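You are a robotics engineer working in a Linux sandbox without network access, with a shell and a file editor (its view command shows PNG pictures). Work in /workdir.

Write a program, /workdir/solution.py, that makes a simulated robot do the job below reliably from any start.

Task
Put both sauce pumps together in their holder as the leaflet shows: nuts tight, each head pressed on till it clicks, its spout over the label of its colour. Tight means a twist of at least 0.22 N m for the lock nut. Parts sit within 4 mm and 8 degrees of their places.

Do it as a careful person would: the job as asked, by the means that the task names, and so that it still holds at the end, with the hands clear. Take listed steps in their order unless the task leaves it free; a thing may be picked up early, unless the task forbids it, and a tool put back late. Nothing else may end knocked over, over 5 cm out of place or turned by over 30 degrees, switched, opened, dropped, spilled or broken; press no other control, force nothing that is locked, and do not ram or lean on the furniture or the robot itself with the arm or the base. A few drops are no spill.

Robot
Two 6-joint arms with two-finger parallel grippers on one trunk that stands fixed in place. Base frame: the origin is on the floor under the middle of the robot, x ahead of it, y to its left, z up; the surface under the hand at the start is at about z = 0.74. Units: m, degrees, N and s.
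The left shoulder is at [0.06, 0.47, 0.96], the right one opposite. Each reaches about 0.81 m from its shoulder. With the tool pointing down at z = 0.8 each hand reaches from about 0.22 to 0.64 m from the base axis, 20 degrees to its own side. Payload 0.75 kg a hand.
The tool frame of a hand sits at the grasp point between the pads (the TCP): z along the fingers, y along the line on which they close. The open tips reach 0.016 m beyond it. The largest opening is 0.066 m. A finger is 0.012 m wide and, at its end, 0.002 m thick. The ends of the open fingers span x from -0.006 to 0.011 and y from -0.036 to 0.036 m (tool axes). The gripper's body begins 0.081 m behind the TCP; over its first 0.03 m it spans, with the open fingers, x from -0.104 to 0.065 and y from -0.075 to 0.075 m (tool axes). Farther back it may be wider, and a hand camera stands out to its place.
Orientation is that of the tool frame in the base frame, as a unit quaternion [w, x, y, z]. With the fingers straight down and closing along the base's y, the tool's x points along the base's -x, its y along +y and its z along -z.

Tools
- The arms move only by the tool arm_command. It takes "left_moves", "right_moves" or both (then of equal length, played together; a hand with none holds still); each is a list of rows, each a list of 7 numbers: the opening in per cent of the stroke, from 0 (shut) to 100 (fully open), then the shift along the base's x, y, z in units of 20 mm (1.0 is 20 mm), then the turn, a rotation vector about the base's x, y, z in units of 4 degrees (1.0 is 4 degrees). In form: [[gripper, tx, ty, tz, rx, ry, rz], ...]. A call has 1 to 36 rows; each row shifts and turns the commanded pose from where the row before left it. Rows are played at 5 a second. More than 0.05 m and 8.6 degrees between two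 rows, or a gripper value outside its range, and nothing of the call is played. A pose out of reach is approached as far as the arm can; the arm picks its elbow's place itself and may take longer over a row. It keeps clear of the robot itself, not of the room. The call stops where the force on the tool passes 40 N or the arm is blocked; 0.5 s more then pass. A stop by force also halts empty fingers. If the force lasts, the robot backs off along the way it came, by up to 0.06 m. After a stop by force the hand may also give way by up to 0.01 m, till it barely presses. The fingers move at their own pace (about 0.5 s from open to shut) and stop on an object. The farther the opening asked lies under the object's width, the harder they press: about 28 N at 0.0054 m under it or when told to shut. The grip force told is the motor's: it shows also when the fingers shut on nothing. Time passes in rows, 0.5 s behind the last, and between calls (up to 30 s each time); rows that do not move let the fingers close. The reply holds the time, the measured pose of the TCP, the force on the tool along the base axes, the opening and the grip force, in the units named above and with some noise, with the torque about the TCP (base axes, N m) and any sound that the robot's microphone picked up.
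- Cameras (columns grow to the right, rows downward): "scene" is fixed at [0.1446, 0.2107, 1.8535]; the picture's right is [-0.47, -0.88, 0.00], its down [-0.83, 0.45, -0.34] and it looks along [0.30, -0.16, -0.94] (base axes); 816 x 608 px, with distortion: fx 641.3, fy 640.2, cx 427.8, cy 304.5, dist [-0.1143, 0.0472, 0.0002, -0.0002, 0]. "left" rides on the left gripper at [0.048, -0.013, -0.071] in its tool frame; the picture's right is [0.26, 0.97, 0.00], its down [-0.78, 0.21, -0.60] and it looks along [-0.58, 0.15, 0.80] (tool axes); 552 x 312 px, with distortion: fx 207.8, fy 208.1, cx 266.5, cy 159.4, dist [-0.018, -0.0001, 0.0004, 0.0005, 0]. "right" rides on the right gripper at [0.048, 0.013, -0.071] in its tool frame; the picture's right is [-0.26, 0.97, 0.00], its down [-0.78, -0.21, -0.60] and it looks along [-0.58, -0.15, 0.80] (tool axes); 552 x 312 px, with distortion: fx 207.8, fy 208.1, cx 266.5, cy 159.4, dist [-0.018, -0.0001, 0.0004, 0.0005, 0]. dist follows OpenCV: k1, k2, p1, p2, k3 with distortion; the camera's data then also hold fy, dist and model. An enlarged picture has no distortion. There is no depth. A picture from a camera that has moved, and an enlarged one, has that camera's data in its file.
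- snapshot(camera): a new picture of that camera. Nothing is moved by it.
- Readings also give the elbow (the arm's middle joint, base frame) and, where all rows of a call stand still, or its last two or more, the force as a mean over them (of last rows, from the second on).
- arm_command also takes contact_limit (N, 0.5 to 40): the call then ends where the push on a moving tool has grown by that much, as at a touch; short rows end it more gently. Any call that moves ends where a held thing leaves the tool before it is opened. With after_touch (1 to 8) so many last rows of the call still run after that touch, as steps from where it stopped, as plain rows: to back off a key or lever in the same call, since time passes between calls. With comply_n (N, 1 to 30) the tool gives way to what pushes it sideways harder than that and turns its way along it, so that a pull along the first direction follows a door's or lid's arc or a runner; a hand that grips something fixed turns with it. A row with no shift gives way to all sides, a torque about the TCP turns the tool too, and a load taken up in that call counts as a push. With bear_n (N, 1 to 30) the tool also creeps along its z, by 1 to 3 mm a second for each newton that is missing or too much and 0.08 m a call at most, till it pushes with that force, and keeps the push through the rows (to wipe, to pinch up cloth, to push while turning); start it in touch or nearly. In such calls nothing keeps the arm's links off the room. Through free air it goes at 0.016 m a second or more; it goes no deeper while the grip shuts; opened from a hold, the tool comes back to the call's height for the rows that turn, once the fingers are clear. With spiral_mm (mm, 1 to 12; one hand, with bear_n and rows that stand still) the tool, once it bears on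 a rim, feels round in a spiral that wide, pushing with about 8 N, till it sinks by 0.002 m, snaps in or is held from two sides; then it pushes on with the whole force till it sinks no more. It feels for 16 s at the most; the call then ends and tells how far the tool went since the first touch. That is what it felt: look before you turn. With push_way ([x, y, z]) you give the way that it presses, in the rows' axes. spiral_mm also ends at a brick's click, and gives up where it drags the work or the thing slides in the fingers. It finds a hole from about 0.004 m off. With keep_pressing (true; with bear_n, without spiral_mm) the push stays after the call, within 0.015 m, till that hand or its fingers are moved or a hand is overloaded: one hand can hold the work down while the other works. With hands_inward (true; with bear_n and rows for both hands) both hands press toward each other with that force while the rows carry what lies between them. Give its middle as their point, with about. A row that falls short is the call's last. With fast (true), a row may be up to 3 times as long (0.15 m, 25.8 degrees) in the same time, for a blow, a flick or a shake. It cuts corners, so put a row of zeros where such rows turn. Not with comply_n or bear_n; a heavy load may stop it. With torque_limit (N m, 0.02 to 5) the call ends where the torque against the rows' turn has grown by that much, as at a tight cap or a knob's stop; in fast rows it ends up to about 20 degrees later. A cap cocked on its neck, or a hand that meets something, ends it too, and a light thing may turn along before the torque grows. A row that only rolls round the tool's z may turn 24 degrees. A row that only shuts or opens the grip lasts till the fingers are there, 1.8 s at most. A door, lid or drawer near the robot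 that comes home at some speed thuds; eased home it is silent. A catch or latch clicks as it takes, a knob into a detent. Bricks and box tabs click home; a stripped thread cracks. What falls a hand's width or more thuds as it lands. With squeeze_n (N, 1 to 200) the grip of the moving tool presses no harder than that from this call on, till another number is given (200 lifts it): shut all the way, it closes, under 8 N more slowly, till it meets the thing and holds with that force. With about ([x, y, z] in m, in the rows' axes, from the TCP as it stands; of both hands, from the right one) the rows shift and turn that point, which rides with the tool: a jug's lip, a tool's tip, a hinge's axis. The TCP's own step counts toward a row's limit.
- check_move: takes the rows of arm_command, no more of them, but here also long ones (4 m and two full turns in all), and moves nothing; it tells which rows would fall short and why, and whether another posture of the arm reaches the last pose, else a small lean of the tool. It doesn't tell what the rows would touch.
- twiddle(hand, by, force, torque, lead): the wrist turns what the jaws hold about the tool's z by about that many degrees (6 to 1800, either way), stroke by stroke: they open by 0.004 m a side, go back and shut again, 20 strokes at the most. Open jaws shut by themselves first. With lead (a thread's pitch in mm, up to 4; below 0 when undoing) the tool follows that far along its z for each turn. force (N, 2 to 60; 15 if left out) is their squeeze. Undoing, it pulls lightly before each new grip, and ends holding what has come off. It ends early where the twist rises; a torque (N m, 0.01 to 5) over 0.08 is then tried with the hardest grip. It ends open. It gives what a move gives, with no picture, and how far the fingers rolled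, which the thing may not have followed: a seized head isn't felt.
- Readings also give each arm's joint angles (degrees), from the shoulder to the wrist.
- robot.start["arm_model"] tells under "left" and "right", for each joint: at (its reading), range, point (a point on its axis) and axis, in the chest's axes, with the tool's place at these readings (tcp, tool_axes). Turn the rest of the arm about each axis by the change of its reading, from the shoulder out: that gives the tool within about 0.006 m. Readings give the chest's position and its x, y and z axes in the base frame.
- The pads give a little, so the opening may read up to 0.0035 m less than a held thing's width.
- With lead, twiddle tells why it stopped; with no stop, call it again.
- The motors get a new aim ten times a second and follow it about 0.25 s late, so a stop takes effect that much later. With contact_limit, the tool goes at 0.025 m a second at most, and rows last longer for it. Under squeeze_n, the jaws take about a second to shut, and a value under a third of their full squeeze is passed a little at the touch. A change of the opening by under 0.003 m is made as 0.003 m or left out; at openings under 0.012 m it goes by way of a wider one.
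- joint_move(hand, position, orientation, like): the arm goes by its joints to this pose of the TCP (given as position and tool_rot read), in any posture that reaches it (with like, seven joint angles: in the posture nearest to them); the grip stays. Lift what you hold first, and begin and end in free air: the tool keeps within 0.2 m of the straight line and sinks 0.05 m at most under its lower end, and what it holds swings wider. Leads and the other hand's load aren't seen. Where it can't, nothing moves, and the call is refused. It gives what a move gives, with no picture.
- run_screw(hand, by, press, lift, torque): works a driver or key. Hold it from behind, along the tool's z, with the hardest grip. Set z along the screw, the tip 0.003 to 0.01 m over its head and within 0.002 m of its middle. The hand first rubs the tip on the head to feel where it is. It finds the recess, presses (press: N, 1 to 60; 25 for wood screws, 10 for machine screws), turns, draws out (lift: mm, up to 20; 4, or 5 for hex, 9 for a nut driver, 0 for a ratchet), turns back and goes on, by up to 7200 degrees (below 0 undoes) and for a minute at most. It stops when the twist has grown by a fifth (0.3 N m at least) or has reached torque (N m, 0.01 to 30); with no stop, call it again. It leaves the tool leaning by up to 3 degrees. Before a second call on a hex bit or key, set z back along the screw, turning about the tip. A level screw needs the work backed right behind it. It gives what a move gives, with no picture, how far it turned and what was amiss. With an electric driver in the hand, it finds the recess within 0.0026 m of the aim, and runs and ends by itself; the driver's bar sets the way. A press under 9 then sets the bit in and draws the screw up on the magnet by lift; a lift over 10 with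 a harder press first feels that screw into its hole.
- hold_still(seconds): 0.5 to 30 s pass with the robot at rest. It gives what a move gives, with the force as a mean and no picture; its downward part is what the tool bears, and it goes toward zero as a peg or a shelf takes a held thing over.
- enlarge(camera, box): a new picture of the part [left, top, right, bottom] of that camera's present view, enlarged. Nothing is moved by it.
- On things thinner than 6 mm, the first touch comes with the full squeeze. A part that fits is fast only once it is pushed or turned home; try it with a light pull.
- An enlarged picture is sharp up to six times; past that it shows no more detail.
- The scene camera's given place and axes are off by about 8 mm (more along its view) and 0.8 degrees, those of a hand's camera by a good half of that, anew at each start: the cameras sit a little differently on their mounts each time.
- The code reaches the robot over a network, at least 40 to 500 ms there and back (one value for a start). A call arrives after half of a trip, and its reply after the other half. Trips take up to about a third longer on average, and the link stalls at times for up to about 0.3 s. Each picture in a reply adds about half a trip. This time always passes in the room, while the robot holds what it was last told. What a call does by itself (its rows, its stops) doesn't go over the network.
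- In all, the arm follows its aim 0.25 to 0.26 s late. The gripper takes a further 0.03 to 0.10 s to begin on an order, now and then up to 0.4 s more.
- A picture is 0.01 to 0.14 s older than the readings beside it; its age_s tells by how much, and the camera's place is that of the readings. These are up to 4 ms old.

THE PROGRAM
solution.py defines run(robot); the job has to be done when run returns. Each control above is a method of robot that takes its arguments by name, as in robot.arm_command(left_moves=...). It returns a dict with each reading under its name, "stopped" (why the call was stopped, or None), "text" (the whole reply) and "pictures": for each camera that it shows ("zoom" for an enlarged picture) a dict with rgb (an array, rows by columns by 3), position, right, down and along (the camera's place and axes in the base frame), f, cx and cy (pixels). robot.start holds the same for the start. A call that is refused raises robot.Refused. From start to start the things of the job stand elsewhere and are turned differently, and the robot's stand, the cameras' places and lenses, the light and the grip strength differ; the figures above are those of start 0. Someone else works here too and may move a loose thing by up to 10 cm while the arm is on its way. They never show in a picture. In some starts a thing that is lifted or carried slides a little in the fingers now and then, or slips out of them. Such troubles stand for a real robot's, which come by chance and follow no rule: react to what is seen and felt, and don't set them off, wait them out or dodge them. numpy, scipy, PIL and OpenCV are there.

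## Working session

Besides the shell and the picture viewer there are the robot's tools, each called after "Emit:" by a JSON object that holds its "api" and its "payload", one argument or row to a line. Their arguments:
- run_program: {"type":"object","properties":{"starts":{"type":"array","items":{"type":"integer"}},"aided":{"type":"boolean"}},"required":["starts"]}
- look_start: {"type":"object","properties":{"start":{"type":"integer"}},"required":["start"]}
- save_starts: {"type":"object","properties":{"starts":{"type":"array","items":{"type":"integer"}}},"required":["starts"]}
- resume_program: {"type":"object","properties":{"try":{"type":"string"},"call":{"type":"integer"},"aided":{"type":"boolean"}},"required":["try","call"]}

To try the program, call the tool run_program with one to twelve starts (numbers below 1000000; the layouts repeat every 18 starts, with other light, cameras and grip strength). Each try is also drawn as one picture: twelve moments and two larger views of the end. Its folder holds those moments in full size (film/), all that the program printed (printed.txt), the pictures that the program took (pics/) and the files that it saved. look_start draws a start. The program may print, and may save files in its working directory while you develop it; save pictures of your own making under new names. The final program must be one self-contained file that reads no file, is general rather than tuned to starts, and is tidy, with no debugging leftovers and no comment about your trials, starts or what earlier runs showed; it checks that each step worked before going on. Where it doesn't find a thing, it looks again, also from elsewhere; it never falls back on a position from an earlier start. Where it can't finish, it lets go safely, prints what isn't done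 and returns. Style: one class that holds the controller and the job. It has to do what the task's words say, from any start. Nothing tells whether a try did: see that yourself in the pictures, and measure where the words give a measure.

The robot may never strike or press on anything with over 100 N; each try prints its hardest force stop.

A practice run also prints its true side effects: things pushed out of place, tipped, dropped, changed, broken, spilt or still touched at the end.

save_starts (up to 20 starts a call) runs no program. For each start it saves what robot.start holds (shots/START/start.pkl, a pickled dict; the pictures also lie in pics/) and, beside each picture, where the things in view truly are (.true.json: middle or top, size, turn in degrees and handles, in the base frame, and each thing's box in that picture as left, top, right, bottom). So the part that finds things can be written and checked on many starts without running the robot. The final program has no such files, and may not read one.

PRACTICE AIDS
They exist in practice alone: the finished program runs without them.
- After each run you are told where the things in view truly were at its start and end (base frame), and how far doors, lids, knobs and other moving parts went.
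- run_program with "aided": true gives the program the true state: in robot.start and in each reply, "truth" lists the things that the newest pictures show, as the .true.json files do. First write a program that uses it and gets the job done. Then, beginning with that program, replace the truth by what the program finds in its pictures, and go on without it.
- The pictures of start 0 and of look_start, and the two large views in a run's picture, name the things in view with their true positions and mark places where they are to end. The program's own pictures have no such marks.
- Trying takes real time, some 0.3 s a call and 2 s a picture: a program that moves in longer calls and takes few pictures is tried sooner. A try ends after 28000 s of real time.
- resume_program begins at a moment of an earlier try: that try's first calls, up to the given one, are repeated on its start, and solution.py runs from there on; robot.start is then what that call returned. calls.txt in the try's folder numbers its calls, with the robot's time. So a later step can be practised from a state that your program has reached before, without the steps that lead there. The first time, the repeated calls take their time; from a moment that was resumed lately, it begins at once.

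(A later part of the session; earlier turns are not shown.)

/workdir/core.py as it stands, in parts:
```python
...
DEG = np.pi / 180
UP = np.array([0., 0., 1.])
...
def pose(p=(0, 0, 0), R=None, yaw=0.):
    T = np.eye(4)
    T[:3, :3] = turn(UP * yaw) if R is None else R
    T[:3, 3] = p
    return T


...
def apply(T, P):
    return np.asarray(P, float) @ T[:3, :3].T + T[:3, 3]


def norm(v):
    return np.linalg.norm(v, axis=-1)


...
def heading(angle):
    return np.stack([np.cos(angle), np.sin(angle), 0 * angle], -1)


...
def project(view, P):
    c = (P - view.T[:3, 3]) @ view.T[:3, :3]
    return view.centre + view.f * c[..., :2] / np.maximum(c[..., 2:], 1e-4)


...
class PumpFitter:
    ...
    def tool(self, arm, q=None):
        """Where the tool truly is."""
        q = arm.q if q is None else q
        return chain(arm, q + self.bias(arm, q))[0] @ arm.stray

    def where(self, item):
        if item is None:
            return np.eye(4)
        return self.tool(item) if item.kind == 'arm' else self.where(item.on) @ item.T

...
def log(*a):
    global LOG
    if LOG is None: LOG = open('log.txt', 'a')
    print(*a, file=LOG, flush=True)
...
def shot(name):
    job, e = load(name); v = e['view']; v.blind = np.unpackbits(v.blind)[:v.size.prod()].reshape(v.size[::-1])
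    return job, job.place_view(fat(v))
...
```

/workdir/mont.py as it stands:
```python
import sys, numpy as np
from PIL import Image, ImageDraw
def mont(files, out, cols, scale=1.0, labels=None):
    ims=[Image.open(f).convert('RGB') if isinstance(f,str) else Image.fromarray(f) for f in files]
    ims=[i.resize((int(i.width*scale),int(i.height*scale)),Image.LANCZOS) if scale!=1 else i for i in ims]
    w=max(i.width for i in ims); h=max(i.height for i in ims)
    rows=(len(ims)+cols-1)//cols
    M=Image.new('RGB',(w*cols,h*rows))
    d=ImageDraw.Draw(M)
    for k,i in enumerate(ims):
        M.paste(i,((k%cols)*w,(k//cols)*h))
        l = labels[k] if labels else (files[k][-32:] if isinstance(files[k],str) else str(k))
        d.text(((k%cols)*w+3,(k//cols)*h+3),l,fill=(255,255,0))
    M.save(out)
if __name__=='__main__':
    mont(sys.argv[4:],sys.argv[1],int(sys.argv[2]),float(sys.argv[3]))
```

```bash
cd /workdir && grep -h "enter 111" runs/027_start*/log.txt | awk '{gsub(/[\[\]]/," "); printf "%s ", $5}'; echo; for x in "180 cover" "180 barrel" "180 yellow" "193 cover" "193 nut" "185 jar"; do set -- $x; echo "--- $x"; grep -m1 -B11 "TROUBLE the $2.* caught" runs/027_start$1/log.txt | cut -c1-130; done
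```

```text
-106.39 -107.46 -101.22 -99.48 -108.27 -104.2 -101.45 -101.64 -98.06 -101.17 -95.28 -92.99 -100. -92.1 -97.24 -97.52 -100.73 -86.55 -105.83 -108.27 -104.41 -107.82 -103.25 -109.69 -106.47 -101.96 -104.04 
--- 180 cover
      colour 0.75
  shut 0.041 31.8 [ 1.54 -0.72  1.46 -0.2  -0.24  0.34]
   look 122 l cover 0.87 n107 s1.1 [ 1.3 -0.5  0.4 -0.6 -0.3  0.3] T[-5 4 0 y1 t1 z0.781]
   look 125 l cover 0.89 n106 s0.6 [-0.1  0.2  0.1  0.1  0.1  0.2] T[-1 4 -2 y0 t2 z0.865]
   look 125 l jar none  T[-2 4 -0 y1 t0 z0.752]
   look 126 r jar 0.96 n34 s1.5 [ 0.2  0.1  0.1 -0.   0.  -0.2] T[-2 4 -0 y1 t0 z0.752]
   look 126 r cover 0.97 n105 s0.6 [ 0.3 -0.3  0.1  0.1  0.  -0. ] T[-2 4 -2 y0 t2 z0.865]
  off [-0.62 -0.11 -0.58  0.14 -0.02 -0.02] change [ 0.16  0.17  0.04 -0.16 -0.08 -0.36]
   look 131 r jar 1.00 n32 s2.7 [ 0.  -0.2 -0.   0.   0.   0.4] T[-2 3 -0 y0 t0 z0.752]
   look 131 r cover 0.96 n105 s0.3 [-0.2 -0.  -0.1  0.1 -0.  -0.1] T[-2 4 -2 y1 t1 z0.858]
  enter 9 [  0.63  -2.01  -1.83  -0.    -0.84 -90.28] [-2.3, 2.9, -0.9]
TROUBLE the cover caught on the jar
--- 180 barrel
      colour 0.94
  shut 0.0391 30.5 [ 0.35 -0.15  0.61  0.14 -0.18  0.05]
   look 179 r barrel 0.87 n82 s1.8 [-2.3 -0.1 -0.6 -0.   1.4 -0. ] T[-1 5 1 y-93 t0 z0.779]
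   look 182 r barrel 0.90 n82 s0.3 [-0.1 -0.2  0.1 -0.   0.1 -0. ] T[-2 5 -0 y-79 t1 z0.901]
   look 182 r cover none  T[-3 4 -1 y1 t0 z0.853]
   look 183 l cover 0.89 n141 s0.8 [ 0.2 -0.4  0.  -0.  -0.   0.1] T[-3 4 -1 y0 t0 z0.853]
   look 183 l barrel 0.92 n57 s2.4 [ 1.1  1.7 -0.4  0.7 -0.4  0. ] T[-3 4 -0 y-79 t1 z0.901]
  off [-0.28  0.65  0.18  0.11  0.05  0.  ] change [-0.29 -0.99 -0.02 -0.24  0.12  0.16]
   look 188 l cover 0.91 n113 s0.5 [-0.   0.1 -0.  -0.   0.   0. ] T[-3 5 -1 y0 t0 z0.853]
   look 188 l barrel 0.93 n56 s2.8 [-1.5 -2.5 -0.2 -0.9  1.1 -0. ] T[-2 3 0 y-78 t1 z0.884]
  enter 9 [  1.37  -2.06  -0.66  -0.37   0.13 -69.69] [2.7, 4.3, 2.4]
TROUBLE the barrel caught on the cover
--- 180 yellow
   look 777 r yellow head 0.89 n88 s0.7 [ 0.1  0.1  0.   0.  -0.2 -0.2] 
   look 777 r nut 0.95 n41 s0.9 [-0.1 -0.   0.  -0.1 -0.1  0. ] T[-15 -117 -1 y-97 t0 z0.874]
   look 777 r plunger 1.00 n14 s0.4 [-0. -0. -0.  0.  0. -0.] T[-3 4 -0 y-47 t0 z0.856]
   look 778 l nut 0.97 n53 s0.9 [ 0.1 -0.1 -0.   0.   0.  -0. ] T[-15 -117 -1 y-97 t0 z0.874]
   look 778 l plunger 0.90 n22 s0.7 [-0.   0.1 -0.1  0.  -0.   0. ] T[-3 4 0 y-47 t0 z0.856]
   look 778 l yellow head 0.86 n70 s2.2 [-0.7 -0.  -0.1  0.   0.3  0.4] 
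  off [-0.19  0.11 -0.44 -0.02 -0.06 -0.19] change [-0.14 -0.02 -0.12 -0.02 -0.14  0.02]
   look 782 l nut 0.97 n55 s1.3 [ 0.1 -0.1 -0.   0.   0.  -0. ] T[-15 -117 -1 y-97 t0 z0.874]
   look 782 l plunger 0.96 n21 s0.7 [-0.  0. -0.  0. -0.  0.] T[-3 4 0 y-47 t0 z0.856]
   look 782 l yellow head 0.84 n70 s1.4 [-0.5  0.4  0.4  0.4  0.3  0.3] 
  enter 9 [  2.16  -3.44   2.28   0.35  -0.75 129.86] [-3.1, -4.4, -1.2]
TROUBLE the yellow head caught on the plunger
--- 193 cover
  shut 0.0414 28.5 [-0.6  -0.31  0.99 -0.03  0.07 -0.01]
   look 117 l cover 0.89 n105 s0.4 [ 0.1  0.4 -0.1  0.2 -0.1  0.3] T[-6 1 -0 y-0 t0 z0.780]
   look 120 l cover 0.81 n105 s0.8 [ 0.2 -0.  -0.1 -0.2  0.2 -0.2] T[-5 5 -0 y-0 t3 z0.861]
   look 120 l jar none  T[-4 4 -0 y1 t0 z0.752]
   look 121 r jar 0.99 n32 s1.8 [ 0.8  0.4  0.1 -0.   0.1 -0. ] T[-5 3 -0 y1 t0 z0.752]
   look 121 r cover 0.97 n100 s1.2 [-0.6  0.9  0.7  0.1  0.3 -0.1] T[-5 4 -1 y-0 t3 z0.862]
  off [ 0.65  0.6   0.67  0.03  0.06 -0.07] change [ 0.97 -0.13  0.15  0.15 -0.29  0.24]
   look 127 r jar none  T[-5 4 -0 y1 t0 z0.752]
   look 127 r cover 0.96 n103 s0.3 [-0.1  0.2  0.2 -0.   0.1 -0. ] T[-5 3 -1 y1 t0 z0.855]
  enter 9 [  -0.46   -0.43   -5.77    0.09   -0.45 -179.87] [-2.3, 3.6, -1.2]
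  enter 11 [   3.08   -3.94   -1.17    1.49   -2.   -179.97] [2.6, -2.5, 6.0]
TROUBLE the cover caught on the jar
--- 193 nut
   look 380 r nut 0.98 n41 s0.7 [ 0.1  0.1 -0.1 -0.1 -0.1  0. ] T[6 -383 -195 y-90 t0 z0.745]
   look 380 r barrel 0.79 n66 s0.6 [-0.1  0.1  0.   0.  -0.   0. ] T[-4 4 -0 y-80 t0 z0.768]
   look 380 r plunger none  T[-4 4 0 y73 t0 z0.856]
   look 381 l barrel 0.86 n80 s0.7 [-0.1  0.1  0.  -0.   0.   0. ] T[-4 4 -0 y-80 t0 z0.768]
   look 381 l plunger 0.93 n16 s0.6 [ 0.2 -0.2 -0.   0.1  0.1 -0. ] T[-4 4 0 y73 t0 z0.856]
   look 381 l nut 0.94 n41 s1.6 [ 0.1 -0.3  0.2  0.  -0.  -0. ] T[6 -383 -195 y-90 t0 z0.745]
  off [-0.03 -0.13  0.13 -0.16  0.11 -0.23] change [ 0.38 -0.3   0.05  0.15  0.12 -0.03]
   look 383 l barrel 0.88 n80 s0.9 [-0.1  0.   0.  -0.   0.   0. ] T[-4 4 -0 y-80 t0 z0.768]
   look 383 l plunger 0.97 n14 s2.0 [-0.1  0.  -0.2 -0.1  0.1  0.2] T[-6 6 1 y73 t3 z0.855]
   look 383 l nut 0.93 n41 s1.5 [ 0.2 -0.7 -0.3  0.2 -0.1 -0. ] T[5 -384 -193 y-90 t0 z0.745]
  enter 9 [  1.22   0.84   3.     1.63  -0.06 -70.09] [-1.3, -0.6, 1.9]
TROUBLE the nut caught on the plunger
--- 185 jar
      colour 0.92
  shut 0.0021 33.1 [0.14 0.23 0.63 0.08 0.07 0.15]
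   look 50 l jar 0.98 n47 s1.4 [ 0.7 -1.6 -0.6 -1.   0.1 -0.1] T[0 -2 -0 y0 t1 z0.777]
   look 53 l jar 0.96 n49 s0.7 [-0.3 -0.1 -0.1  0.   0.2 -0.1] T[2 -1 -2 y1 t2 z0.843]
   look 53 l holder 0.95 n28 s1.5 [-0.4  0.2  0.   0.  -0.   0.1] T[2 -1 -0 y0 t0 z0.740]
   look 54 r holder 0.96 n95 s2.4 [ 0.3  0.1  0.1  0.  -0.  -0.2] T[2 -1 -1 y0 t0 z0.740]
   look 54 r jar 0.96 n82 s1.2 [ 0.  -0.2 -0.8  0.2  0.2  0.2] T[0 -0 -2 y1 t2 z0.843]
  off [ 0.89  0.6   1.38 -0.12  0.16  0.2 ] change [ 0.08  0.72  0.3  -0.03 -0.22 -0.07]
   look 58 r holder 0.89 n80 s0.7 [-0.1 -0.  -0.  -0.  -0.  -0. ] T[2 -1 -0 y0 t0 z0.740]
   look 58 r jar 0.56 n83 s3.0  T[-0 5 -5 y0 t6 z0.827]
  enter 9 [-0.51 -5.97  2.05 -1.09 -0.81 -0.56] [-0.2, -1.6, 3.2]
TROUBLE the jar caught on the holder
```

```bash
cd /workdir && awk '/mark ball_red/{f=1} /mark spring_red/{f=0} f' runs/027_start181/log.txt | cut -c1-130 | grep -v colour
```

```text
== mark ball_red call 307 t 686 02:06:07 cpu 37 rss 267
  hold cost 1.2 tilt 40
   look 309 r spring 0.84 n49 s2.2 [-0.   1.8  0.1  0.   0.  -0. ] T[-1 -0 -0 y-90 t0 z0.745]
   look 311 r spring 0.93 n58 s1.5 [ 0.2 -0.2 -0.  -0.   0.  -0. ] T[-1 -0 -0 y-90 t0 z0.745]
  shut 0.0238 9.0 [ 1.35  0.06  1.38  0.3  -0.04 -0.07]
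      moved spring (0.8, 1.6)
   look 316 r spring 0.87 n50 s2.1 [-0.4 -1.4  1.2 -8.3  3.4 -0. ] T[-1 -4 -1 y-91 t3 z0.781]
      moved spring (0.72, 2.2)
   look 319 r spring 0.82 n51 s2.6 [-2.  -2.2 -9.   6.9 -1.9  0.1] T[-1 3 7 y-91 t6 z0.905]
   look 319 r barrel 0.81 n41 s1.1 [-0.1 -0.6  0.2  0.1  0.1 -0. ] T[-1 2 -0 y-78 t0 z0.768]
   look 320 l barrel 0.91 n70 s0.5 [ 0.1  0.1 -0.1 -0.  -0.  -0. ] T[-1 1 -0 y-78 t0 z0.768]
   look 320 l spring 0.89 n46 s2.3 [ 1.4  1.  -1.   0.1 -0.  -0. ] T[-3 2 10 y-91 t6 z0.905]
  off [ 0.12  0.81 -0.38 -0.17 -0.24 -0.13] change [ 1.48 -0.16  9.79 -7.    1.95 -0.14]
   look 323 r spring 0.72 n52 s1.5 [ 0.2  0.7  0.2  0.1  0.  -0. ] T[-2 3 9 y-91 t1 z0.915]
   look 323 r barrel 0.95 n21 s0.5 [-0.1  0.   0.   0.   0.   0. ] T[-1 2 -0 y-78 t0 z0.768]
   look 324 l barrel 0.92 n83 s1.0 [-0.2  0.2  0.   0.   0.   0.1] T[-1 2 -0 y-78 t0 z0.768]
      moved spring (0.68, 2.6)
   look 324 l spring 0.93 n40 s3.8 [ 0.  -0.7  1.2 -0.5  0.5 -0. ] T[-2 3 8 y-91 t1 z0.915]
  off [ 0.24  0.57  1.34 -0.59  0.16 -0.09] change [-0.29 -0.17 -0.97  0.41 -0.45  0.03]
      moved barrel (0.57, 0.8)
   look 326 l barrel 0.88 n68 s2.6 [-2.9  1.6 -0.2 -0.1 -0.   1.6] T[1 -0 -0 y-78 t0 z0.768]
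   look 326 l spring 0.93 n29 s1.4 [ 0.1 -0.6  0.   0.   0.5 -0. ] T[-3 3 8 y-91 t1 z0.896]
  enter 6 [  1.12  -2.93  -5.74  -0.46   0.9  -71.91] [-1.6, -2.5, -2.1]
  enter 25 [  4.     0.26 -14.36   1.26   0.18 -69.78] [1.7, 2.1, 1.9]
TROUBLE the spring caught on the barrel
      moved spring (0.7, 1.5)
   look 330 r spring 0.89 n47 s2.5 [-0.3 -0.4 12.6 -2.3  0.4 -0. ] T[-4 0 -1 y-90 t8 z0.923]
   look 330 r barrel 0.90 n35 s2.0 [ 1.8 -2.6  0.3  0.3  0.1 -1. ] T[-1 2 -0 y-78 t0 z0.768]
   look 331 l barrel 0.92 n86 s1.3 [-0.2  0.2 -0.1 -0.  -0.  -0.3] T[-1 2 -0 y-78 t0 z0.768]
   look 331 l spring 1.00 n36 s4.3 [-1.5 -2.6  0.8 -1.7  0.9 -0.1] T[-2 2 -1 y-90 t8 z0.923]
  off [ 1.2   1.02  1.19  0.11 -0.29 -0.03] change [  3.93  -0.16 -13.53   4.11  -1.48  -1.16]
   look 336 r spring 0.84 n48 s2.0 [-0.1 -0.9 -0.   0.1 -0.4 -0. ] T[-2 2 -2 y-91 t3 z0.905]
   look 336 r barrel 0.91 n42 s0.8 [ 0.   0.   0.1  0.1 -0.  -0. ] T[-1 2 -0 y-78 t0 z0.768]
   look 337 l barrel 0.90 n84 s1.2 [-0.2  0.1  0.1  0.   0.   0. ] T[-1 2 -0 y-78 t0 z0.768]
   look 337 l spring 0.81 n37 s1.5 [-0.2 -0.4  0.  -0.5  0.5 -0. ] T[-1 2 -1 y-91 t3 z0.906]
  off [ 0.47 -0.22  0.82 -0.39 -0.18  0.11] change [ 0.29  1.04  0.09  0.38  0.01 -0.02]
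   look 339 l barrel 0.93 n67 s1.3 [-0.1  0.   0.  -0.   0.   0. ] T[-2 2 -0 y-78 t0 z0.768]
   look 339 l spring 0.65 n36 s2.7 [-1.1 -1.4  0.3 -1.3  1.3  0. ] T[-2 2 -1 y-91 t5 z0.892]
  enter 6 [ -2.11  -0.06  -0.2   -1.19   0.99 -69.91] [-1.0, 0.1, 1.8]
TROUBLE the spring caught on the barrel
   look 343 r spring 0.93 n45 s2.4 [-0.4  0.2  1.4 -0.4 -1.5 -0. ] T[-1 3 -3 y-101 t4 z0.915]
   look 343 r barrel 0.93 n34 s1.1 [ 0.3 -0.5  0.2  0.1 -0.1 -0.1] T[-1 2 -1 y-78 t0 z0.768]
   look 344 l barrel 0.97 n86 s0.9 [-0.3  0.2 -0.1 -0.1 -0.   0. ] T[-1 2 -1 y-78 t0 z0.768]
   look 344 l spring 0.85 n38 s2.9 [ 0.6 -0.6 -0.3 -0.4  0.1 -0. ] T[-1 3 -2 y-101 t4 z0.916]
  off [ 0.14  0.38  0.79 -0.02 -0.08  0.06] change [ 0.96 -0.64 -1.44  0.74  1.52 -0.17]
   look 348 l barrel 0.90 n68 s2.5 [-0.4 -0.1  0.  -0.  -0.   0. ] T[-2 1 -1 y-78 t0 z0.768]
   look 348 l spring 0.90 n21 s1.8 [ 0.2  0.2  2.   0.4  0.5 -0. ] T[-1 2 -4 y-102 t3 z0.883]
  enter 6 [ -0.14  -0.87  -6.24  -0.13   0.78 -80.08] [-0.1, -0.7, -1.9]
  enter 25 [  0.38  -0.85 -23.63  -0.03   0.09 -80.11] [-1.4, -2.8, -1.2]
  enter 28 [  0.18  -0.94 -27.51   0.08  -0.06 -79.86] [-0.5, -3.1, -0.6]
   look 353 l barrel 0.87 n68 s1.5 [-0.1 -0.1  0.  -0.  -0.   0.1] T[-1 1 -0 y-78 t0 z0.768]
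   look 353 l spring 0.21 n35 s1.9  T[-1 2 -71 y-110 t0 z0.796]
== mark spring_yellow call 353 t 784 02:08:41 cpu 41 rss 267
  hold cost 0.0 tilt 25
   look 355 r spring 0.91 n64 s1.1 [ 0.1 -0.5 -0.1  0.   0.   0. ] T[-1 0 0 y-90 t0 z0.745]
   look 357 r spring 0.92 n64 s1.8 [ 0.1 -0.1  0.   0.  -0.   0. ] T[-1 0 0 y-90 t0 z0.745]
  shut 0.0233 8.8 [ 1.23 -0.22  2.17  0.08 -0.46 -0.07]
   look 363 r spring 0.93 n49 s1.0 [ 0.2 -0.4  0.5  1.  -1.   0. ] T[-1 1 -1 y-92 t3 z0.778]
   look 366 r spring 0.86 n48 s1.1 [-0.1 -0.5  0.4 -0.1 -0.4  0. ] T[-1 2 -1 y-72 t5 z0.908]
   look 366 r barrel 0.71 n66 s1.2 [-1.3  0.3  0.   0.2 -0.1 -0.5] T[-1 1 -0 y-57 t0 z0.768]
   look 367 l barrel 0.95 n86 s0.5 [ 0.2  0.2 -0.  -0.  -0.   0. ] T[-1 1 -0 y-57 t0 z0.768]
      moved spring (0.81, 4.9)
   look 367 l spring 0.88 n44 s3.6 [ 0.5 -0.6 -0.9 -2.   1.4 -0. ] T[-2 1 0 y-72 t5 z0.908]
  off [ 0.76  0.38  1.53  0.1  -0.15  0.22] change [-0.88  0.56  0.13  2.09 -0.97 -0.23]
      moved barrel (0.91, 4.1)
   look 372 l barrel 0.92 n68 s1.6 [ 0.1  0.9  0.2 -0.1 -0.1 -0.1] T[-2 0 -0 y-57 t0 z0.768]
      moved spring (0.65, 3.8)
   look 372 l spring 0.71 n29 s3.3 [-0.2 -0.9 -0.7 -2.5  2.8  0. ] T[-4 -1 1 y-74 t6 z0.891]
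  enter 6 [  0.95  -0.37  -2.58  -2.9    1.53 -50.04] [0.0, 1.4, 0.9]
  enter 25 [  5.23   6.37  -7.11   2.61  -0.45 -50.25] [1.0, 1.7, 6.7]
TROUBLE the spring caught on the barrel
   look 376 r spring 0.78 n49 s2.9 [-1.1 -2.3 -0.8 -0.7 -1.   0. ] T[-3 -1 5 y-74 t15 z0.910]
   look 376 r barrel 0.73 n61 s1.4 [-0.1 -1.7  0.2  0.1 -0.1  0.2] T[-2 1 -1 y-58 t0 z0.768]
   look 377 l barrel 0.95 n85 s2.1 [ 0.6  0.9 -0.   0.  -0.   0.1] T[-2 0 -1 y-58 t0 z0.768]
   look 377 l spring none  T[-3 -2 5 y-74 t15 z0.910]
  off [-0.35 -0.67 -1.42 -0.11  0.06 -0.06] change [1.09 1.16 0.56 0.61 1.13 0.05]
   look 380 l barrel 0.91 n68 s1.0 [-0.   0.1  0.  -0.  -0.  -0. ] T[-2 0 -1 y-58 t0 z0.768]
   look 380 l spring none  T[-3 -2 4 y-74 t14 z0.894]
  enter 6 [ -0.39   0.35  -2.01   0.19   0.05 -50.01] [-0.7, -2.8, -1.4]
  enter 25 [  1.89   4.12 -12.25   1.64  -0.03 -49.75] [-0.2, -0.6, 2.7]
TROUBLE the spring caught on the barrel
      moved spring (0.7, 2.3)
   look 385 r spring 0.86 n60 s3.8 [ -0.2  -2.  -19.1  -2.7   1.2   0. ] T[-3 -1 29 y-73 t22 z0.920]
   look 385 r barrel 0.83 n46 s1.5 [-0.6 -0.9  0.2  0.  -0.2 -0.1] T[-1 1 -1 y-58 t0 z0.768]
   look 386 l barrel 0.95 n67 s0.9 [-0.5  0.1 -0.  -0.   0.1 -0.1] T[-1 1 -1 y-58 t0 z0.768]
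   look 386 l spring 0.26 n56 s2.7  T[-3 -1 30 y-73 t22 z0.920]
  off [ 2.45  0.07  1.01 -0.11 -0.25  0.28] change [-1.05  1.38 19.21  2.68 -1.26 -0.2 ]
      moved spring (0.71, 2.4)
   look 391 r spring 0.78 n64 s2.1 [ 2.7  0.4 -9.4 -0.7 -1.6  0. ] T[-6 -3 38 y-74 t19 z0.933]
   look 391 r barrel 0.92 n28 s0.9 [ 0.1 -0.1  0.1 -0.1 -0.   0.1] T[-1 1 -1 y-58 t0 z0.768]
   look 392 l barrel 0.95 n71 s0.7 [-0.2 -0.   0.1 -0.   0.1 -0.1] T[-1 1 -1 y-58 t0 z0.768]
   look 392 l spring 0.16 n63 s1.3  T[-5 -3 39 y-74 t19 z0.933]
  off [ 1.49 -1.71 -1.11 -0.27 -0.11 -0.35] change [-2.66 -0.31  9.52  0.71  1.62 -0.  ]
      moved spring (0.64, 0.9)
   look 397 r spring 0.78 n61 s2.8 [ 6.1  4.7  4.5 -3.2 -2.4  0. ] T[-9 -9 34 y-74 t20 z0.940]
   look 397 r barrel 0.98 n34 s0.8 [ 0.   0.   0.1  0.  -0.  -0. ] T[-1 1 -1 y-58 t0 z0.768]
   look 398 l barrel 0.97 n86 s0.7 [-0. -0.  0. -0.  0. -0.] T[-1 1 -1 y-58 t0 z0.768]
   look 398 l spring 0.20 n65 s3.1  T[-9 -9 35 y-74 t20 z0.941]
  off [ 0.65  0.14  1.67  0.18 -0.02 -0.17] change [-6.11 -4.69 -4.4   3.19  2.44 -0.02]
   look 403 l barrel 0.95 n67 s0.5 [-0.1 -0.   0.  -0.   0.  -0. ] T[-1 1 -1 y-58 t0 z0.768]
   look 403 l spring 0.32 n43 s3.4  T[-7 -12 34 y-73 t19 z0.920]
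  enter 6 [ -0.53  -0.48  -4.95  -0.14  -0.02 -49.72] [-1.3, -1.2, -2.0]
  enter 25 [ -0.77  -2.17 -25.91  -0.29  -0.21 -49.89] [-0.7, -1.1, -1.0]
  enter 28 [  1.18  -0.32 -27.49   0.19  -0.3  -49.81] [1.6, 2.5, -0.6]
HEARD 406 None ['heard: thud, thud'] 0.0656 0.0403
   look 408 l barrel 0.90 n68 s0.3 [-0.1 -0.   0.  -0.   0.  -0. ] T[-1 1 -1 y-58 t0 z0.768]
   look 408 l spring 0.19 n32 s0.4  T[42 114 -71 y-110 t0 z0.796]
```

```bash
cd /workdir && cat m.sh; ./m.sh 027_start181 3 0.75 316 319 320 326 366 367 372 376 377
```

```text
#!/bin/bash
# m.sh run cols scale n n n...
r=$(ls -d /workdir/runs/$1* | head -1); c=$2; s=$3; shift 3
f=""; for n in "$@"; do f="$f $r/o/$(printf %03d $n).jpg"; done
python3 /workdir/mont.py /workdir/v/a.png $c $s $f
```

View /workdir/v/a.png

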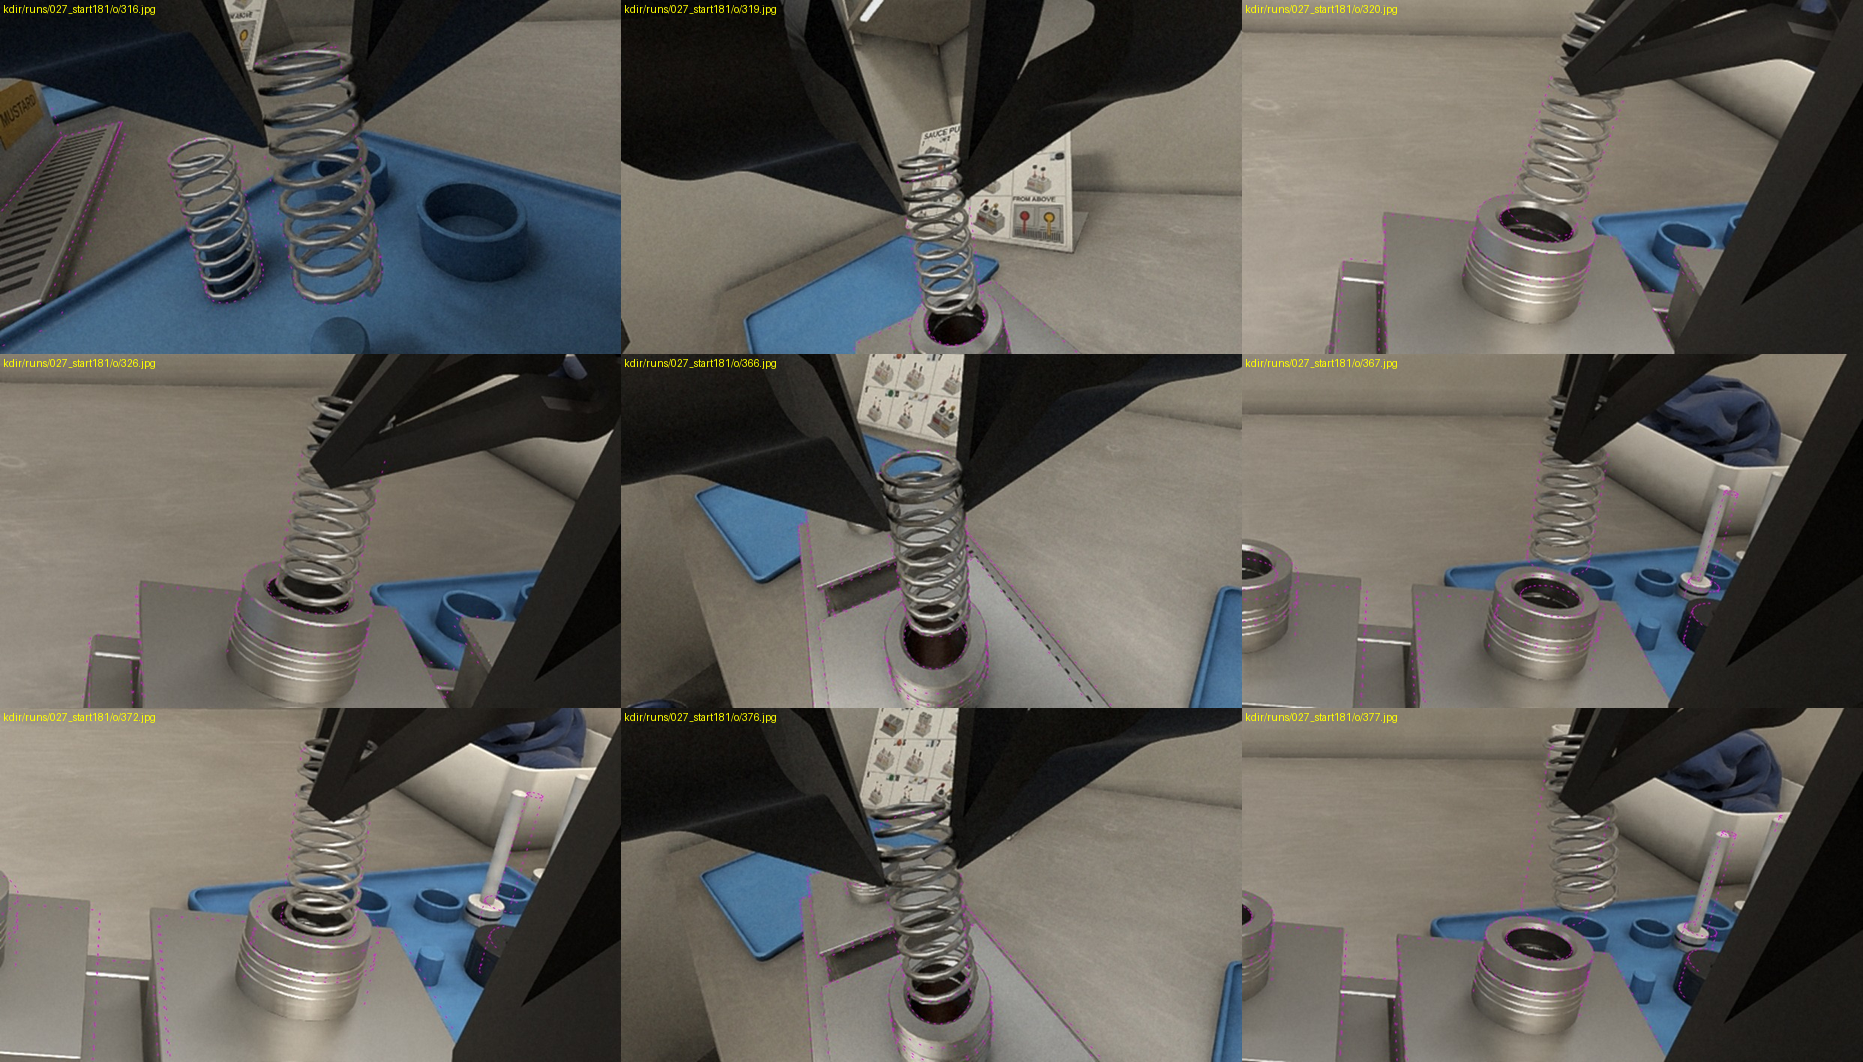

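```bash
cd /workdir && cat > t8.py <<'E'
from core import *
ims=[]
for a in sys.argv[2:]:
    s,n=a.split(':'); job,v=shot('runs/%s/o/%03d.pkl'%([d for d in os.listdir('runs') if d.endswith('start'+s)][-1],int(n)))
    sp=min([t for t in job.things if t.kind=='spring'],key=lambda t:norm(job.where(t)[:3,3]-job.tool(job.right)[:3,3]))
    c=project(v,apply(job.where(sp),UP*.028)); h=v.f*.04/norm(v.T[:3,3]-job.where(sp)[:3,3]); k=300/h
    M=np.array([[-k,0,200+k*c[0]],[0,-k,300+k*c[1]]]); ims.append(cv2.warpAffine(v.rgb,M,(400,600),flags=cv2.INTER_CUBIC))
c=int(sys.argv[1]); ims+=[ims[0]*0]*(-len(ims)%c)
cv2.imwrite('v/a.png',np.vstack([np.hstack(ims[i:i+c]) for i in range(0,len(ims),c)])[:,:,::-1])
E
grep -h "look .* spring" runs/027_start194/log.txt | cut -c1-120 | head -12; python3 t8.py 4 181:311 181:357 181:363 181:367
```

```text
   look 305 r spring 0.98 n54 s1.2 [ 0.1  1.1  0.1 -0.   0.  -0. ] T[-4 -4 -0 y-90 t0 z0.745]
   look 307 r spring 0.83 n64 s1.1 [-0.2 -0.1  0.  -0.  -0.  -0. ] T[-4 -4 -0 y-90 t0 z0.745]
   look 312 r spring 0.96 n49 s1.3 [ 0.5 -1.3  0.5  0.5 -0.6  0. ] T[-4 -4 -1 y-89 t4 z0.781]
   look 315 r spring 0.83 n47 s2.2 [-2.3 -3.6  5.8 -3.7  2.9 -0.1] T[-2 -2 -5 y-77 t6 z0.904]
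   look 316 l spring 0.84 n39 s2.7 [ 0.8 -0.  -1.4 -0.4  0.3 -0. ] T[-3 -3 -4 y-77 t6 z0.904]
   look 321 r spring 0.89 n46 s2.0 [-0.6 -0.4  1.6 -0.8  0.4 -0. ] T[-3 -3 -6 y-77 t0 z0.903]
   look 322 l spring 0.73 n35 s2.1 [ 0.3  0.2 -0.7  0.1 -0.  -0. ] T[-2 -3 -5 y-77 t0 z0.903]
   look 324 l spring 0.80 n15 s1.1 [-0.6 -0.6  0.1  0.1 -0.   0. ] T[-2 -4 -2 y-73 t1 z0.885]
   look 329 l spring 0.12 n36 s0.4  T[-1 -2 -77 y-67 t0 z0.796]
   look 331 r spring 0.94 n55 s1.3 [-0.4  0.   0.  -0.1  0.  -0. ] T[-4 -4 0 y-90 t0 z0.745]
   look 333 r spring 0.90 n65 s1.2 [ 0.3 -0.  -0.  -0.  -0.  -0. ] T[-5 -4 0 y-90 t0 z0.745]
   look 338 r spring 0.89 n49 s1.5 [-0.3 -0.7  0.6 -1.7 -0.8 -0. ] T[-3 -5 -1 y-90 t3 z0.782]
```

View /workdir/v/a.png

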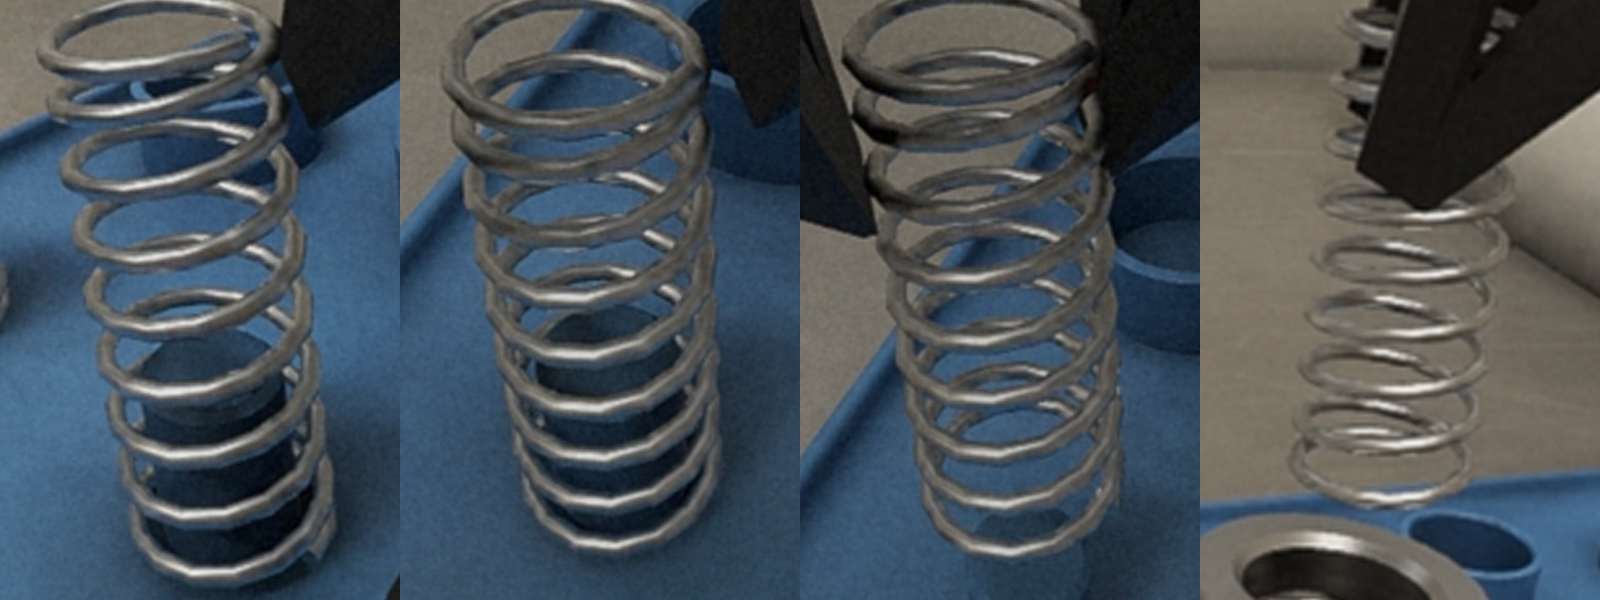

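```bash
cd /workdir && cat > t9.py <<'E'
from core import *
import re,glob
ims=[];tot=[]
for d in sorted(glob.glob('runs/027_start*')):
    for l in open(d+'/log.txt'):
        m=re.match(r'\s+look (\d+) r spring (0\.\d+|1.00).* y(-\d+) t0 z0.745',l)
        if m and float(m[2])>.85:
            job,v=shot(d+'/o/%03d.pkl'%int(m[1]))
            sp=min([t for t in job.things if t.kind=='spring'],key=lambda t:norm(job.where(t)[:3,3]-job.tool(job.right)[:3,3]))
            T=pose(job.where(sp)[:3,3],yaw=int(m[3])*DEG)
            th,z=np.meshgrid(np.arange(360)*DEG,np.arange(.064,-.004,-.0002))
            P=apply(T,.0111*heading(th)+z[...,None]*UP); uv=project(v,P).astype(np.float32)
            im=cv2.remap(v.image,uv,None,cv2.INTER_LINEAR)
            front=((v.T[:3,3]-P)*(heading(th)@T[:3,:3].T)).sum(-1)>0
            w=np.clip((im[...,0]/(im[...,2]+1)-.55)*2,0,1)
            ims.append((im*np.where(front,1.3,.8)[...,None]).clip(0,255).astype(np.uint8)); tot.append(w)
print(len(ims))
m=(np.mean(tot,0)*255).astype(np.uint8); m=cv2.merge([m]*3)
for z in range(0,61,10): m[int((64-z)*5),::4]=(255,0,0)
m[::4,::45]=(0,255,0)
cv2.imwrite('v/a.png',np.hstack([cv2.resize(m,None,fx=2,fy=2),np.vstack([np.hstack(ims[0:6:2]),np.hstack(ims[6:12:2])])])[:,:,::-1])
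E
python3 t9.py
```

```text
15
```

View /workdir/v/a.png

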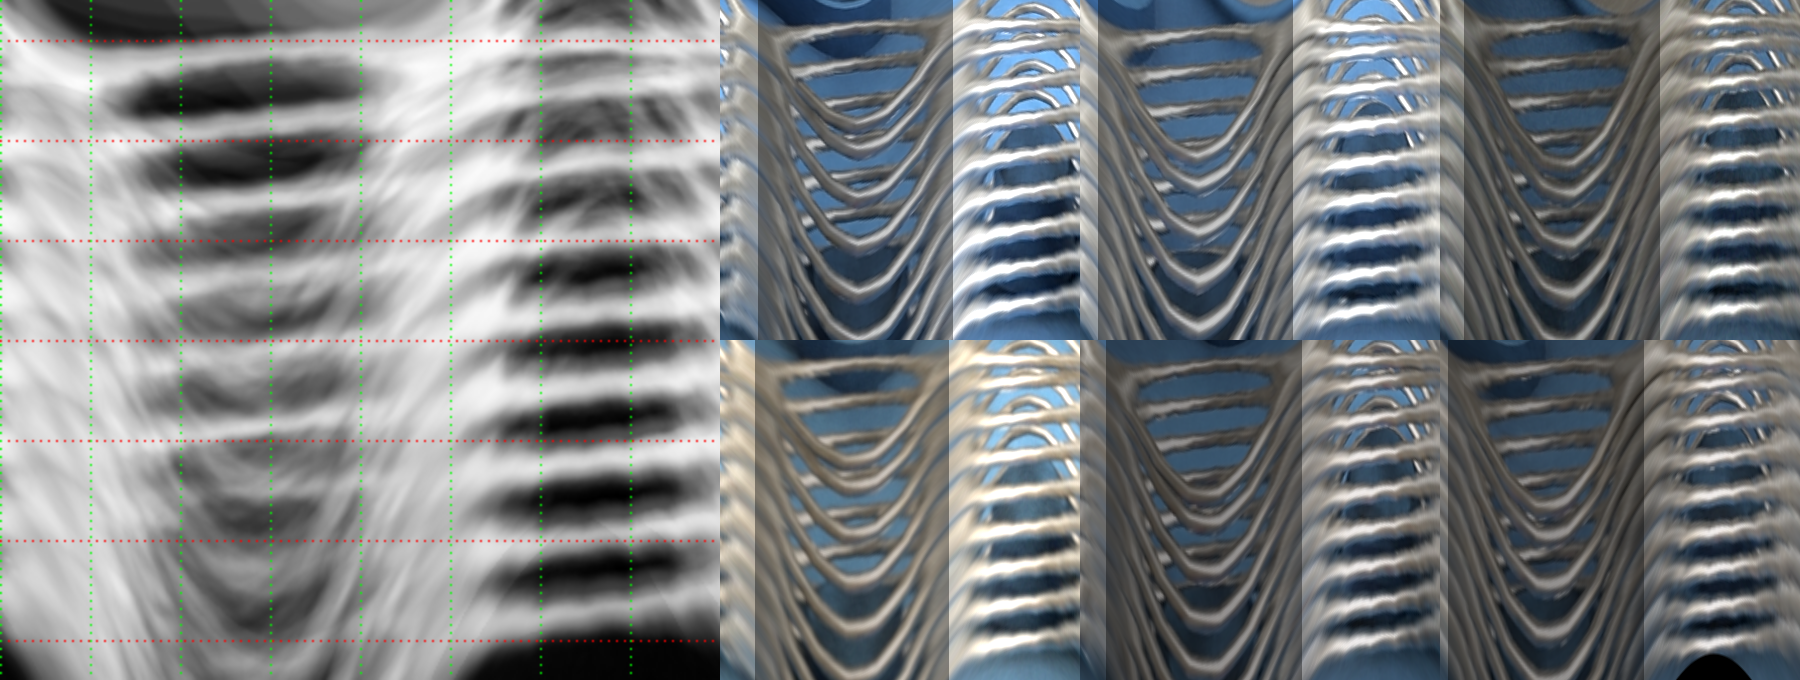

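```bash
cd /workdir && ls runs/027_start180 | head -40; sed -n 180,186p runs/027_start180/calls.txt | cut -c1-400; du -sh runs/027_start180; df -h /workdir | tail -1
```

```text
ball_red.pkl
ball_yellow.pkl
barrel_red.pkl
barrel_yellow.pkl
calls.txt
collar_red.pkl
collar_yellow.pkl
cover_red.pkl
cover_yellow.pkl
end.pkl
film
film.png
found.pkl
jar_red.pkl
jar_yellow.pkl
log.txt
nut_red.pkl
nut_yellow.pkl
o
pics
plunger_red.pkl
plunger_yellow.pkl
printed.txt
solution.py
spring_red.pkl
spring_yellow.pkl
180 379.2 s arm_command
181 384.5 s arm_command
182 384.6 s enlarge
183 384.9 s enlarge
184 388.4 s arm_command
185 391.9 s arm_command
186 395.3 s arm_command
398M	runs/027_start180
/dev/vda        252G  4.9G   77G   6% /
```

```bash
cd /workdir && grep -h -E "press|did not click|STOP" runs/027_start{180,193,194}/log.txt | grep -v "torque\|left the tool" | cut -c1-140 | head -50
```

```text
   press 6 [1.9, 4.1, 7.8] [-0.1, 0.01, -0.01] [-0.29 -0.74 -0.37] 
   press 12 [1.4, 1.3, 13.0] [0.08, -0.14, 0.02] [-2.59 -3.66 -1.36] 
   press 17 [1.7, 4.3, 18.2] [0.03, -0.11, 0.01] [-4.38 -5.71 -1.95] 
   press 21 [2.9, 5.2, 22.0] [0.13, -0.1, 0.01] [-5.55 -7.43 -2.03] 
   press 25 [2.3, 5.0, 28.4] [0.14, -0.25, -0.02] [-5.94 -8.7  -2.37] 
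   press 29 [3.7, 5.8, 31.8] [0.2, -0.16, 0.01] [-6.24 -9.15 -2.56] 
STOP 813 stopped in row 5 (right hand): the force on the tool passed its limit at 45 N (the readings are from after the stop); the commanded
   press 33 [2.2, 2.8, 1.2] [-0.05, 0.07, 0.02] [-8.44 -7.82 -1.27] 
TROUBLE the yellow head did not click
   press 6 [1.9, 1.2, 7.9] [0.1, -0.05, -0.01] [-1.19 -2.32 -0.29] 
   press 12 [2.4, 3.1, 13.4] [0.07, -0.09, 0.01] [-2.71 -5.29 -0.87] 
   press 17 [3.5, 5.9, 18.6] [0.06, -0.1, -0.03] [-3.53 -6.57 -1.22] 
   press 21 [3.1, 5.0, 23.1] [0.13, -0.15, -0.01] [-3.48 -7.78 -1.37] 
   press 25 [7.1, 10.5, 28.4] [0.15, -0.15, -0.02] [-3.54 -9.11 -1.52] 
   press 29 [9.1, 11.7, 33.1] [0.19, -0.21, -0.06] [ -3.62 -10.7   -1.67] 
STOP 839 stopped in row 4 (right hand): the force on the tool passed its limit at 44 N (the readings are from after the stop); the commanded
   press 33 [2.1, 1.9, 0.9] [-0.07, 0.05, -0.02] [ -3.19 -11.13  -0.76] 
TROUBLE the yellow head did not click
   press 6 [-1.7, -2.1, 4.9] [0.08, -0.09, -0.03] [-0.75 -1.95 -0.37] 
   press 12 [-0.1, 1.4, 12.6] [0.11, -0.06, -0.01] [-2.06 -4.39 -0.85] 
   press 17 [3.0, 7.4, 18.9] [-0.06, -0.03, 0.0] [-2.75 -5.72 -1.14] 
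   press 21 [3.6, 4.0, 21.0] [0.22, -0.14, -0.02] [-3.91 -7.28 -1.33] 
   press 25 [4.7, 6.6, 26.9] [0.19, -0.23, 0.01] [-3.67 -7.49 -1.59] 
   press 29 [8.9, 13.8, 34.6] [0.1, -0.11, 0.02] [-3.78 -8.28 -1.81] 
STOP 865 stopped in row 3 (right hand): the force on the tool passed its limit at 42 N (the readings are from after the stop); the commanded
   press 33 [1.1, 2.3, 1.6] [-0.05, 0.06, 0.0] [-3.23 -8.43 -0.45] 
TROUBLE the yellow head did not click
STOP 626 stopped in row 16 (right hand): the force on the tool passed its limit at 40 N (the readings are from after the stop); the commande
   press 6 [1.5, 2.1, 6.3] [0.05, -0.04, -0.01] [-0.46 -1.44 -0.32] 
   press 12 [2.0, 1.6, 10.7] [0.06, -0.08, -0.02] [-0.96 -5.19 -1.47] 
   press 17 [1.3, 1.9, 15.6] [-0.01, -0.11, -0.03] [-2.73 -7.47 -1.77] 
   press 21 [2.5, 4.1, 21.4] [0.08, -0.06, 0.01] [-3.37 -9.04 -1.88] 
   press 25 [2.7, 4.2, 24.7] [0.15, -0.16, 0.0] [ -5.18 -10.34  -2.39] 
   press 29 [7.0, 9.0, 31.5] [0.06, -0.15, -0.03] [ -5.58 -10.56  -2.48] 
   press 33 [7.0, 8.7, 34.8] [0.16, -0.21, -0.02] [ -6.51 -10.97  -2.69] 
TROUBLE the yellow head did not click
   press 6 [1.6, 2.7, 7.2] [0.05, -0.09, 0.01] [-1.45 -1.98 -0.54] 
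   press 12 [1.5, 3.0, 10.2] [0.08, -0.11, -0.01] [-4.17 -4.14 -0.73] 
   press 17 [1.4, 3.6, 14.3] [0.18, -0.16, 0.02] [-5.81 -5.58 -0.96] 
   press 21 [4.1, 6.6, 20.4] [0.19, -0.12, 0.05] [-8.08 -5.25 -1.68] 
   press 25 [3.2, 5.5, 25.6] [0.18, -0.18, 0.07] [-8.96 -6.56 -1.76] 
   press 29 [7.4, 11.9, 32.4] [0.08, -0.1, 0.08] [-9.23 -6.68 -1.84] 
STOP 757 stopped in row 5 (right hand): the force on the tool passed its limit at 40 N (the readings are from after the stop); the commanded
   press 33 [0.6, 0.3, -0.2] [-0.03, 0.07, 0.01] [-11.81  -6.28  -2.08] 
TROUBLE the yellow head did not click
   press 6 [2.4, 1.6, 6.9] [0.01, -0.02, -0.01] [-0.45 -0.88 -0.51] 
   press 12 [3.0, 3.7, 12.4] [0.06, -0.05, 0.02] [-1.98 -3.63 -0.67] 
   press 17 [0.9, 2.0, 16.6] [0.06, -0.19, -0.03] [-4.6  -5.75 -0.84] 
   press 21 [5.9, 7.6, 22.9] [-0.01, -0.05, -0.01] [-4.89 -5.97 -1.02] 
   press 25 [4.6, 7.1, 24.4] [0.16, -0.16, 0.04] [-5.58 -6.82 -1.23] 
```

```bash
cd /workdir && awk '/mark collar_red/{f=1} f' runs/027_start194/log.txt | cut -c1-130 | grep -v "colour\|press" | head -40; ls runs/027_start194/film; ./m.sh 027_start194 3 0.75 $(ls runs/027_start194/o/*.jpg | sed 's/.*\///;s/.jpg//' | awk '$1>705' | head -12 | sed 's/^0*//')
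```

```text
== mark collar_red call 695 t 1716 02:44:13 cpu 58 rss 267
  hold cost 2.8 tilt 35
      moved yellow head (0.75, 1.7)
   look 699 r yellow head 0.86 n106 s2.9 [ 0.6 -1.7  0.1  0.3  0.5 -1. ] 
   look 701 r yellow head 0.77 n120 s2.3 [-0.6  0.   0.4  0.2  0.2 -0.6] 
  shut 0.0361 32.6 [ 1.42  0.68  1.68 -0.07 -0.3   0.24]
   look 707 r yellow head 0.92 n80 s1.9 [ 1.4  0.4  0.3  0.8  0.7 -3. ] 
   look 711 r yellow head 0.96 n79 s0.3 [ 0.1  0.1 -0.1  0.1 -0.1  0. ] 
   look 711 r nut 1.00 n12 s0.8 [-0.3  0.8 -0.1 -0.  -0.   0.1] T[-1 -125 0 y-103 t0 z0.874]
   look 711 r plunger 0.99 n18 s1.2 [-0.  -0.2 -0.5  0.5 -0.4 -0. ] T[-3 -3 1 y87 t0 z0.856]
   look 712 l nut 0.96 n58 s1.1 [ 0.3 -0.6  0.  -0.   0.1 -0. ] T[-1 -124 -0 y-103 t0 z0.874]
   look 712 l plunger 0.93 n28 s2.4 [-0.1  0.4 -0.2 -0.4  0.3  0.1] T[-3 -3 1 y87 t0 z0.856]
      moved yellow head None
   look 712 l yellow head 0.81 n87 s2.2 [ 0.  -0.   0.1  1.9 -0.2 -0.3] 
  off [-2.69  0.55 -1.48 -0.25  0.31  0.36] change [-0.37  0.28 -0.65 -1.87  0.24  0.33]
   look 718 l nut 0.96 n58 s1.6 [ 0.2  0.  -0.1 -0.1  0.1 -0. ] T[-1 -125 -0 y-103 t0 z0.874]
   look 718 l plunger 0.96 n14 s3.0 [ 0.1  0.3 -0.1 -0.1  0.1  0.1] T[-3 -3 1 y86 t0 z0.856]
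   look 718 l yellow head 0.81 n87 s0.7 [-0.4 -0.2 -0.1 -0.1  0.2 -0.2] 
  enter 9 [ -0.07   0.71  -3.78   1.03  -0.27 -10.55] [2.2, 4.1, 2.6]
  enter 11 [  0.96   1.51  -3.8    0.45  -0.28 -10.14] [-2.0, -2.5, 0.4]
   look 722 l nut 0.93 n55 s0.5 [-0.1 -0.1 -0.1  0.1 -0.1  0. ] T[-1 -124 -0 y-103 t0 z0.874]
   look 722 l plunger none  T[-4 -4 1 y87 t0 z0.856]
      moved yellow head (0.88, 4.4)
   look 722 l yellow head 0.88 n129 s1.3 [-0.4 -0.1  6.8  1.1 -1.2 -0.8] 
   look 723 r nut none  T[-1 -124 -0 y-103 t0 z0.874]
   look 723 r plunger none  T[-4 -3 1 y87 t0 z0.856]
      moved yellow head (0.85, 4.4)
   look 723 r yellow head 0.85 n90 s1.5 [ 0.2  0.6  0.1 -0.9 -0.4  4.4] 
  seated True [ 0.4  -0.03  6.76 -1.43 -0.25  3.73]
   look 725 r yellow head 0.85 n116 s1.8 [-0.1  0.4  2.1 -0.5 -0.3 -1.1] 
STOP 737 stopped in row 4 (right hand): the force on the tool passed its limit at 46 N (the readings are from after the stop); the
TROUBLE the yellow head did not click
   look 747 l holder 0.91 n133 s1.3 [-0.2  0.3 -0.  -0.   0.   0.9] T[-4 -2 -1 y-0 t0 z0.740]
   look 749 r yellow head 0.76 n119 s2.8 [-0.7 -0.1  1.   4.  -4.  -0.5] 
STOP 761 stopped in row 3 (right hand): the force on the tool passed its limit at 43 N (the readings are from after the stop); the
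TROUBLE the yellow head did not click
   look 771 r holder 0.85 n163 s1.0 [-0.   0.5 -0.   0.  -0.  -0.2] T[-4 -3 -1 y-0 t0 z0.740]
   look 773 r yellow head 0.79 n123 s1.8 [-0.1 -0.9  1.2  2.9  0.3  1.9] 
STOP 787 stopped in row 4 (right hand): the force on the tool passed its limit at 43 N (the readings are from after the stop); the
TROUBLE the yellow head did not click
00_0s.png
01_52s.png
02_106s.png
03_177s.png
04_292s.png
05_451s.png
06_632s.png
07_872s.png
08_1085s.png
09_1346s.png
10_1577s.png
11_1939s.png
```

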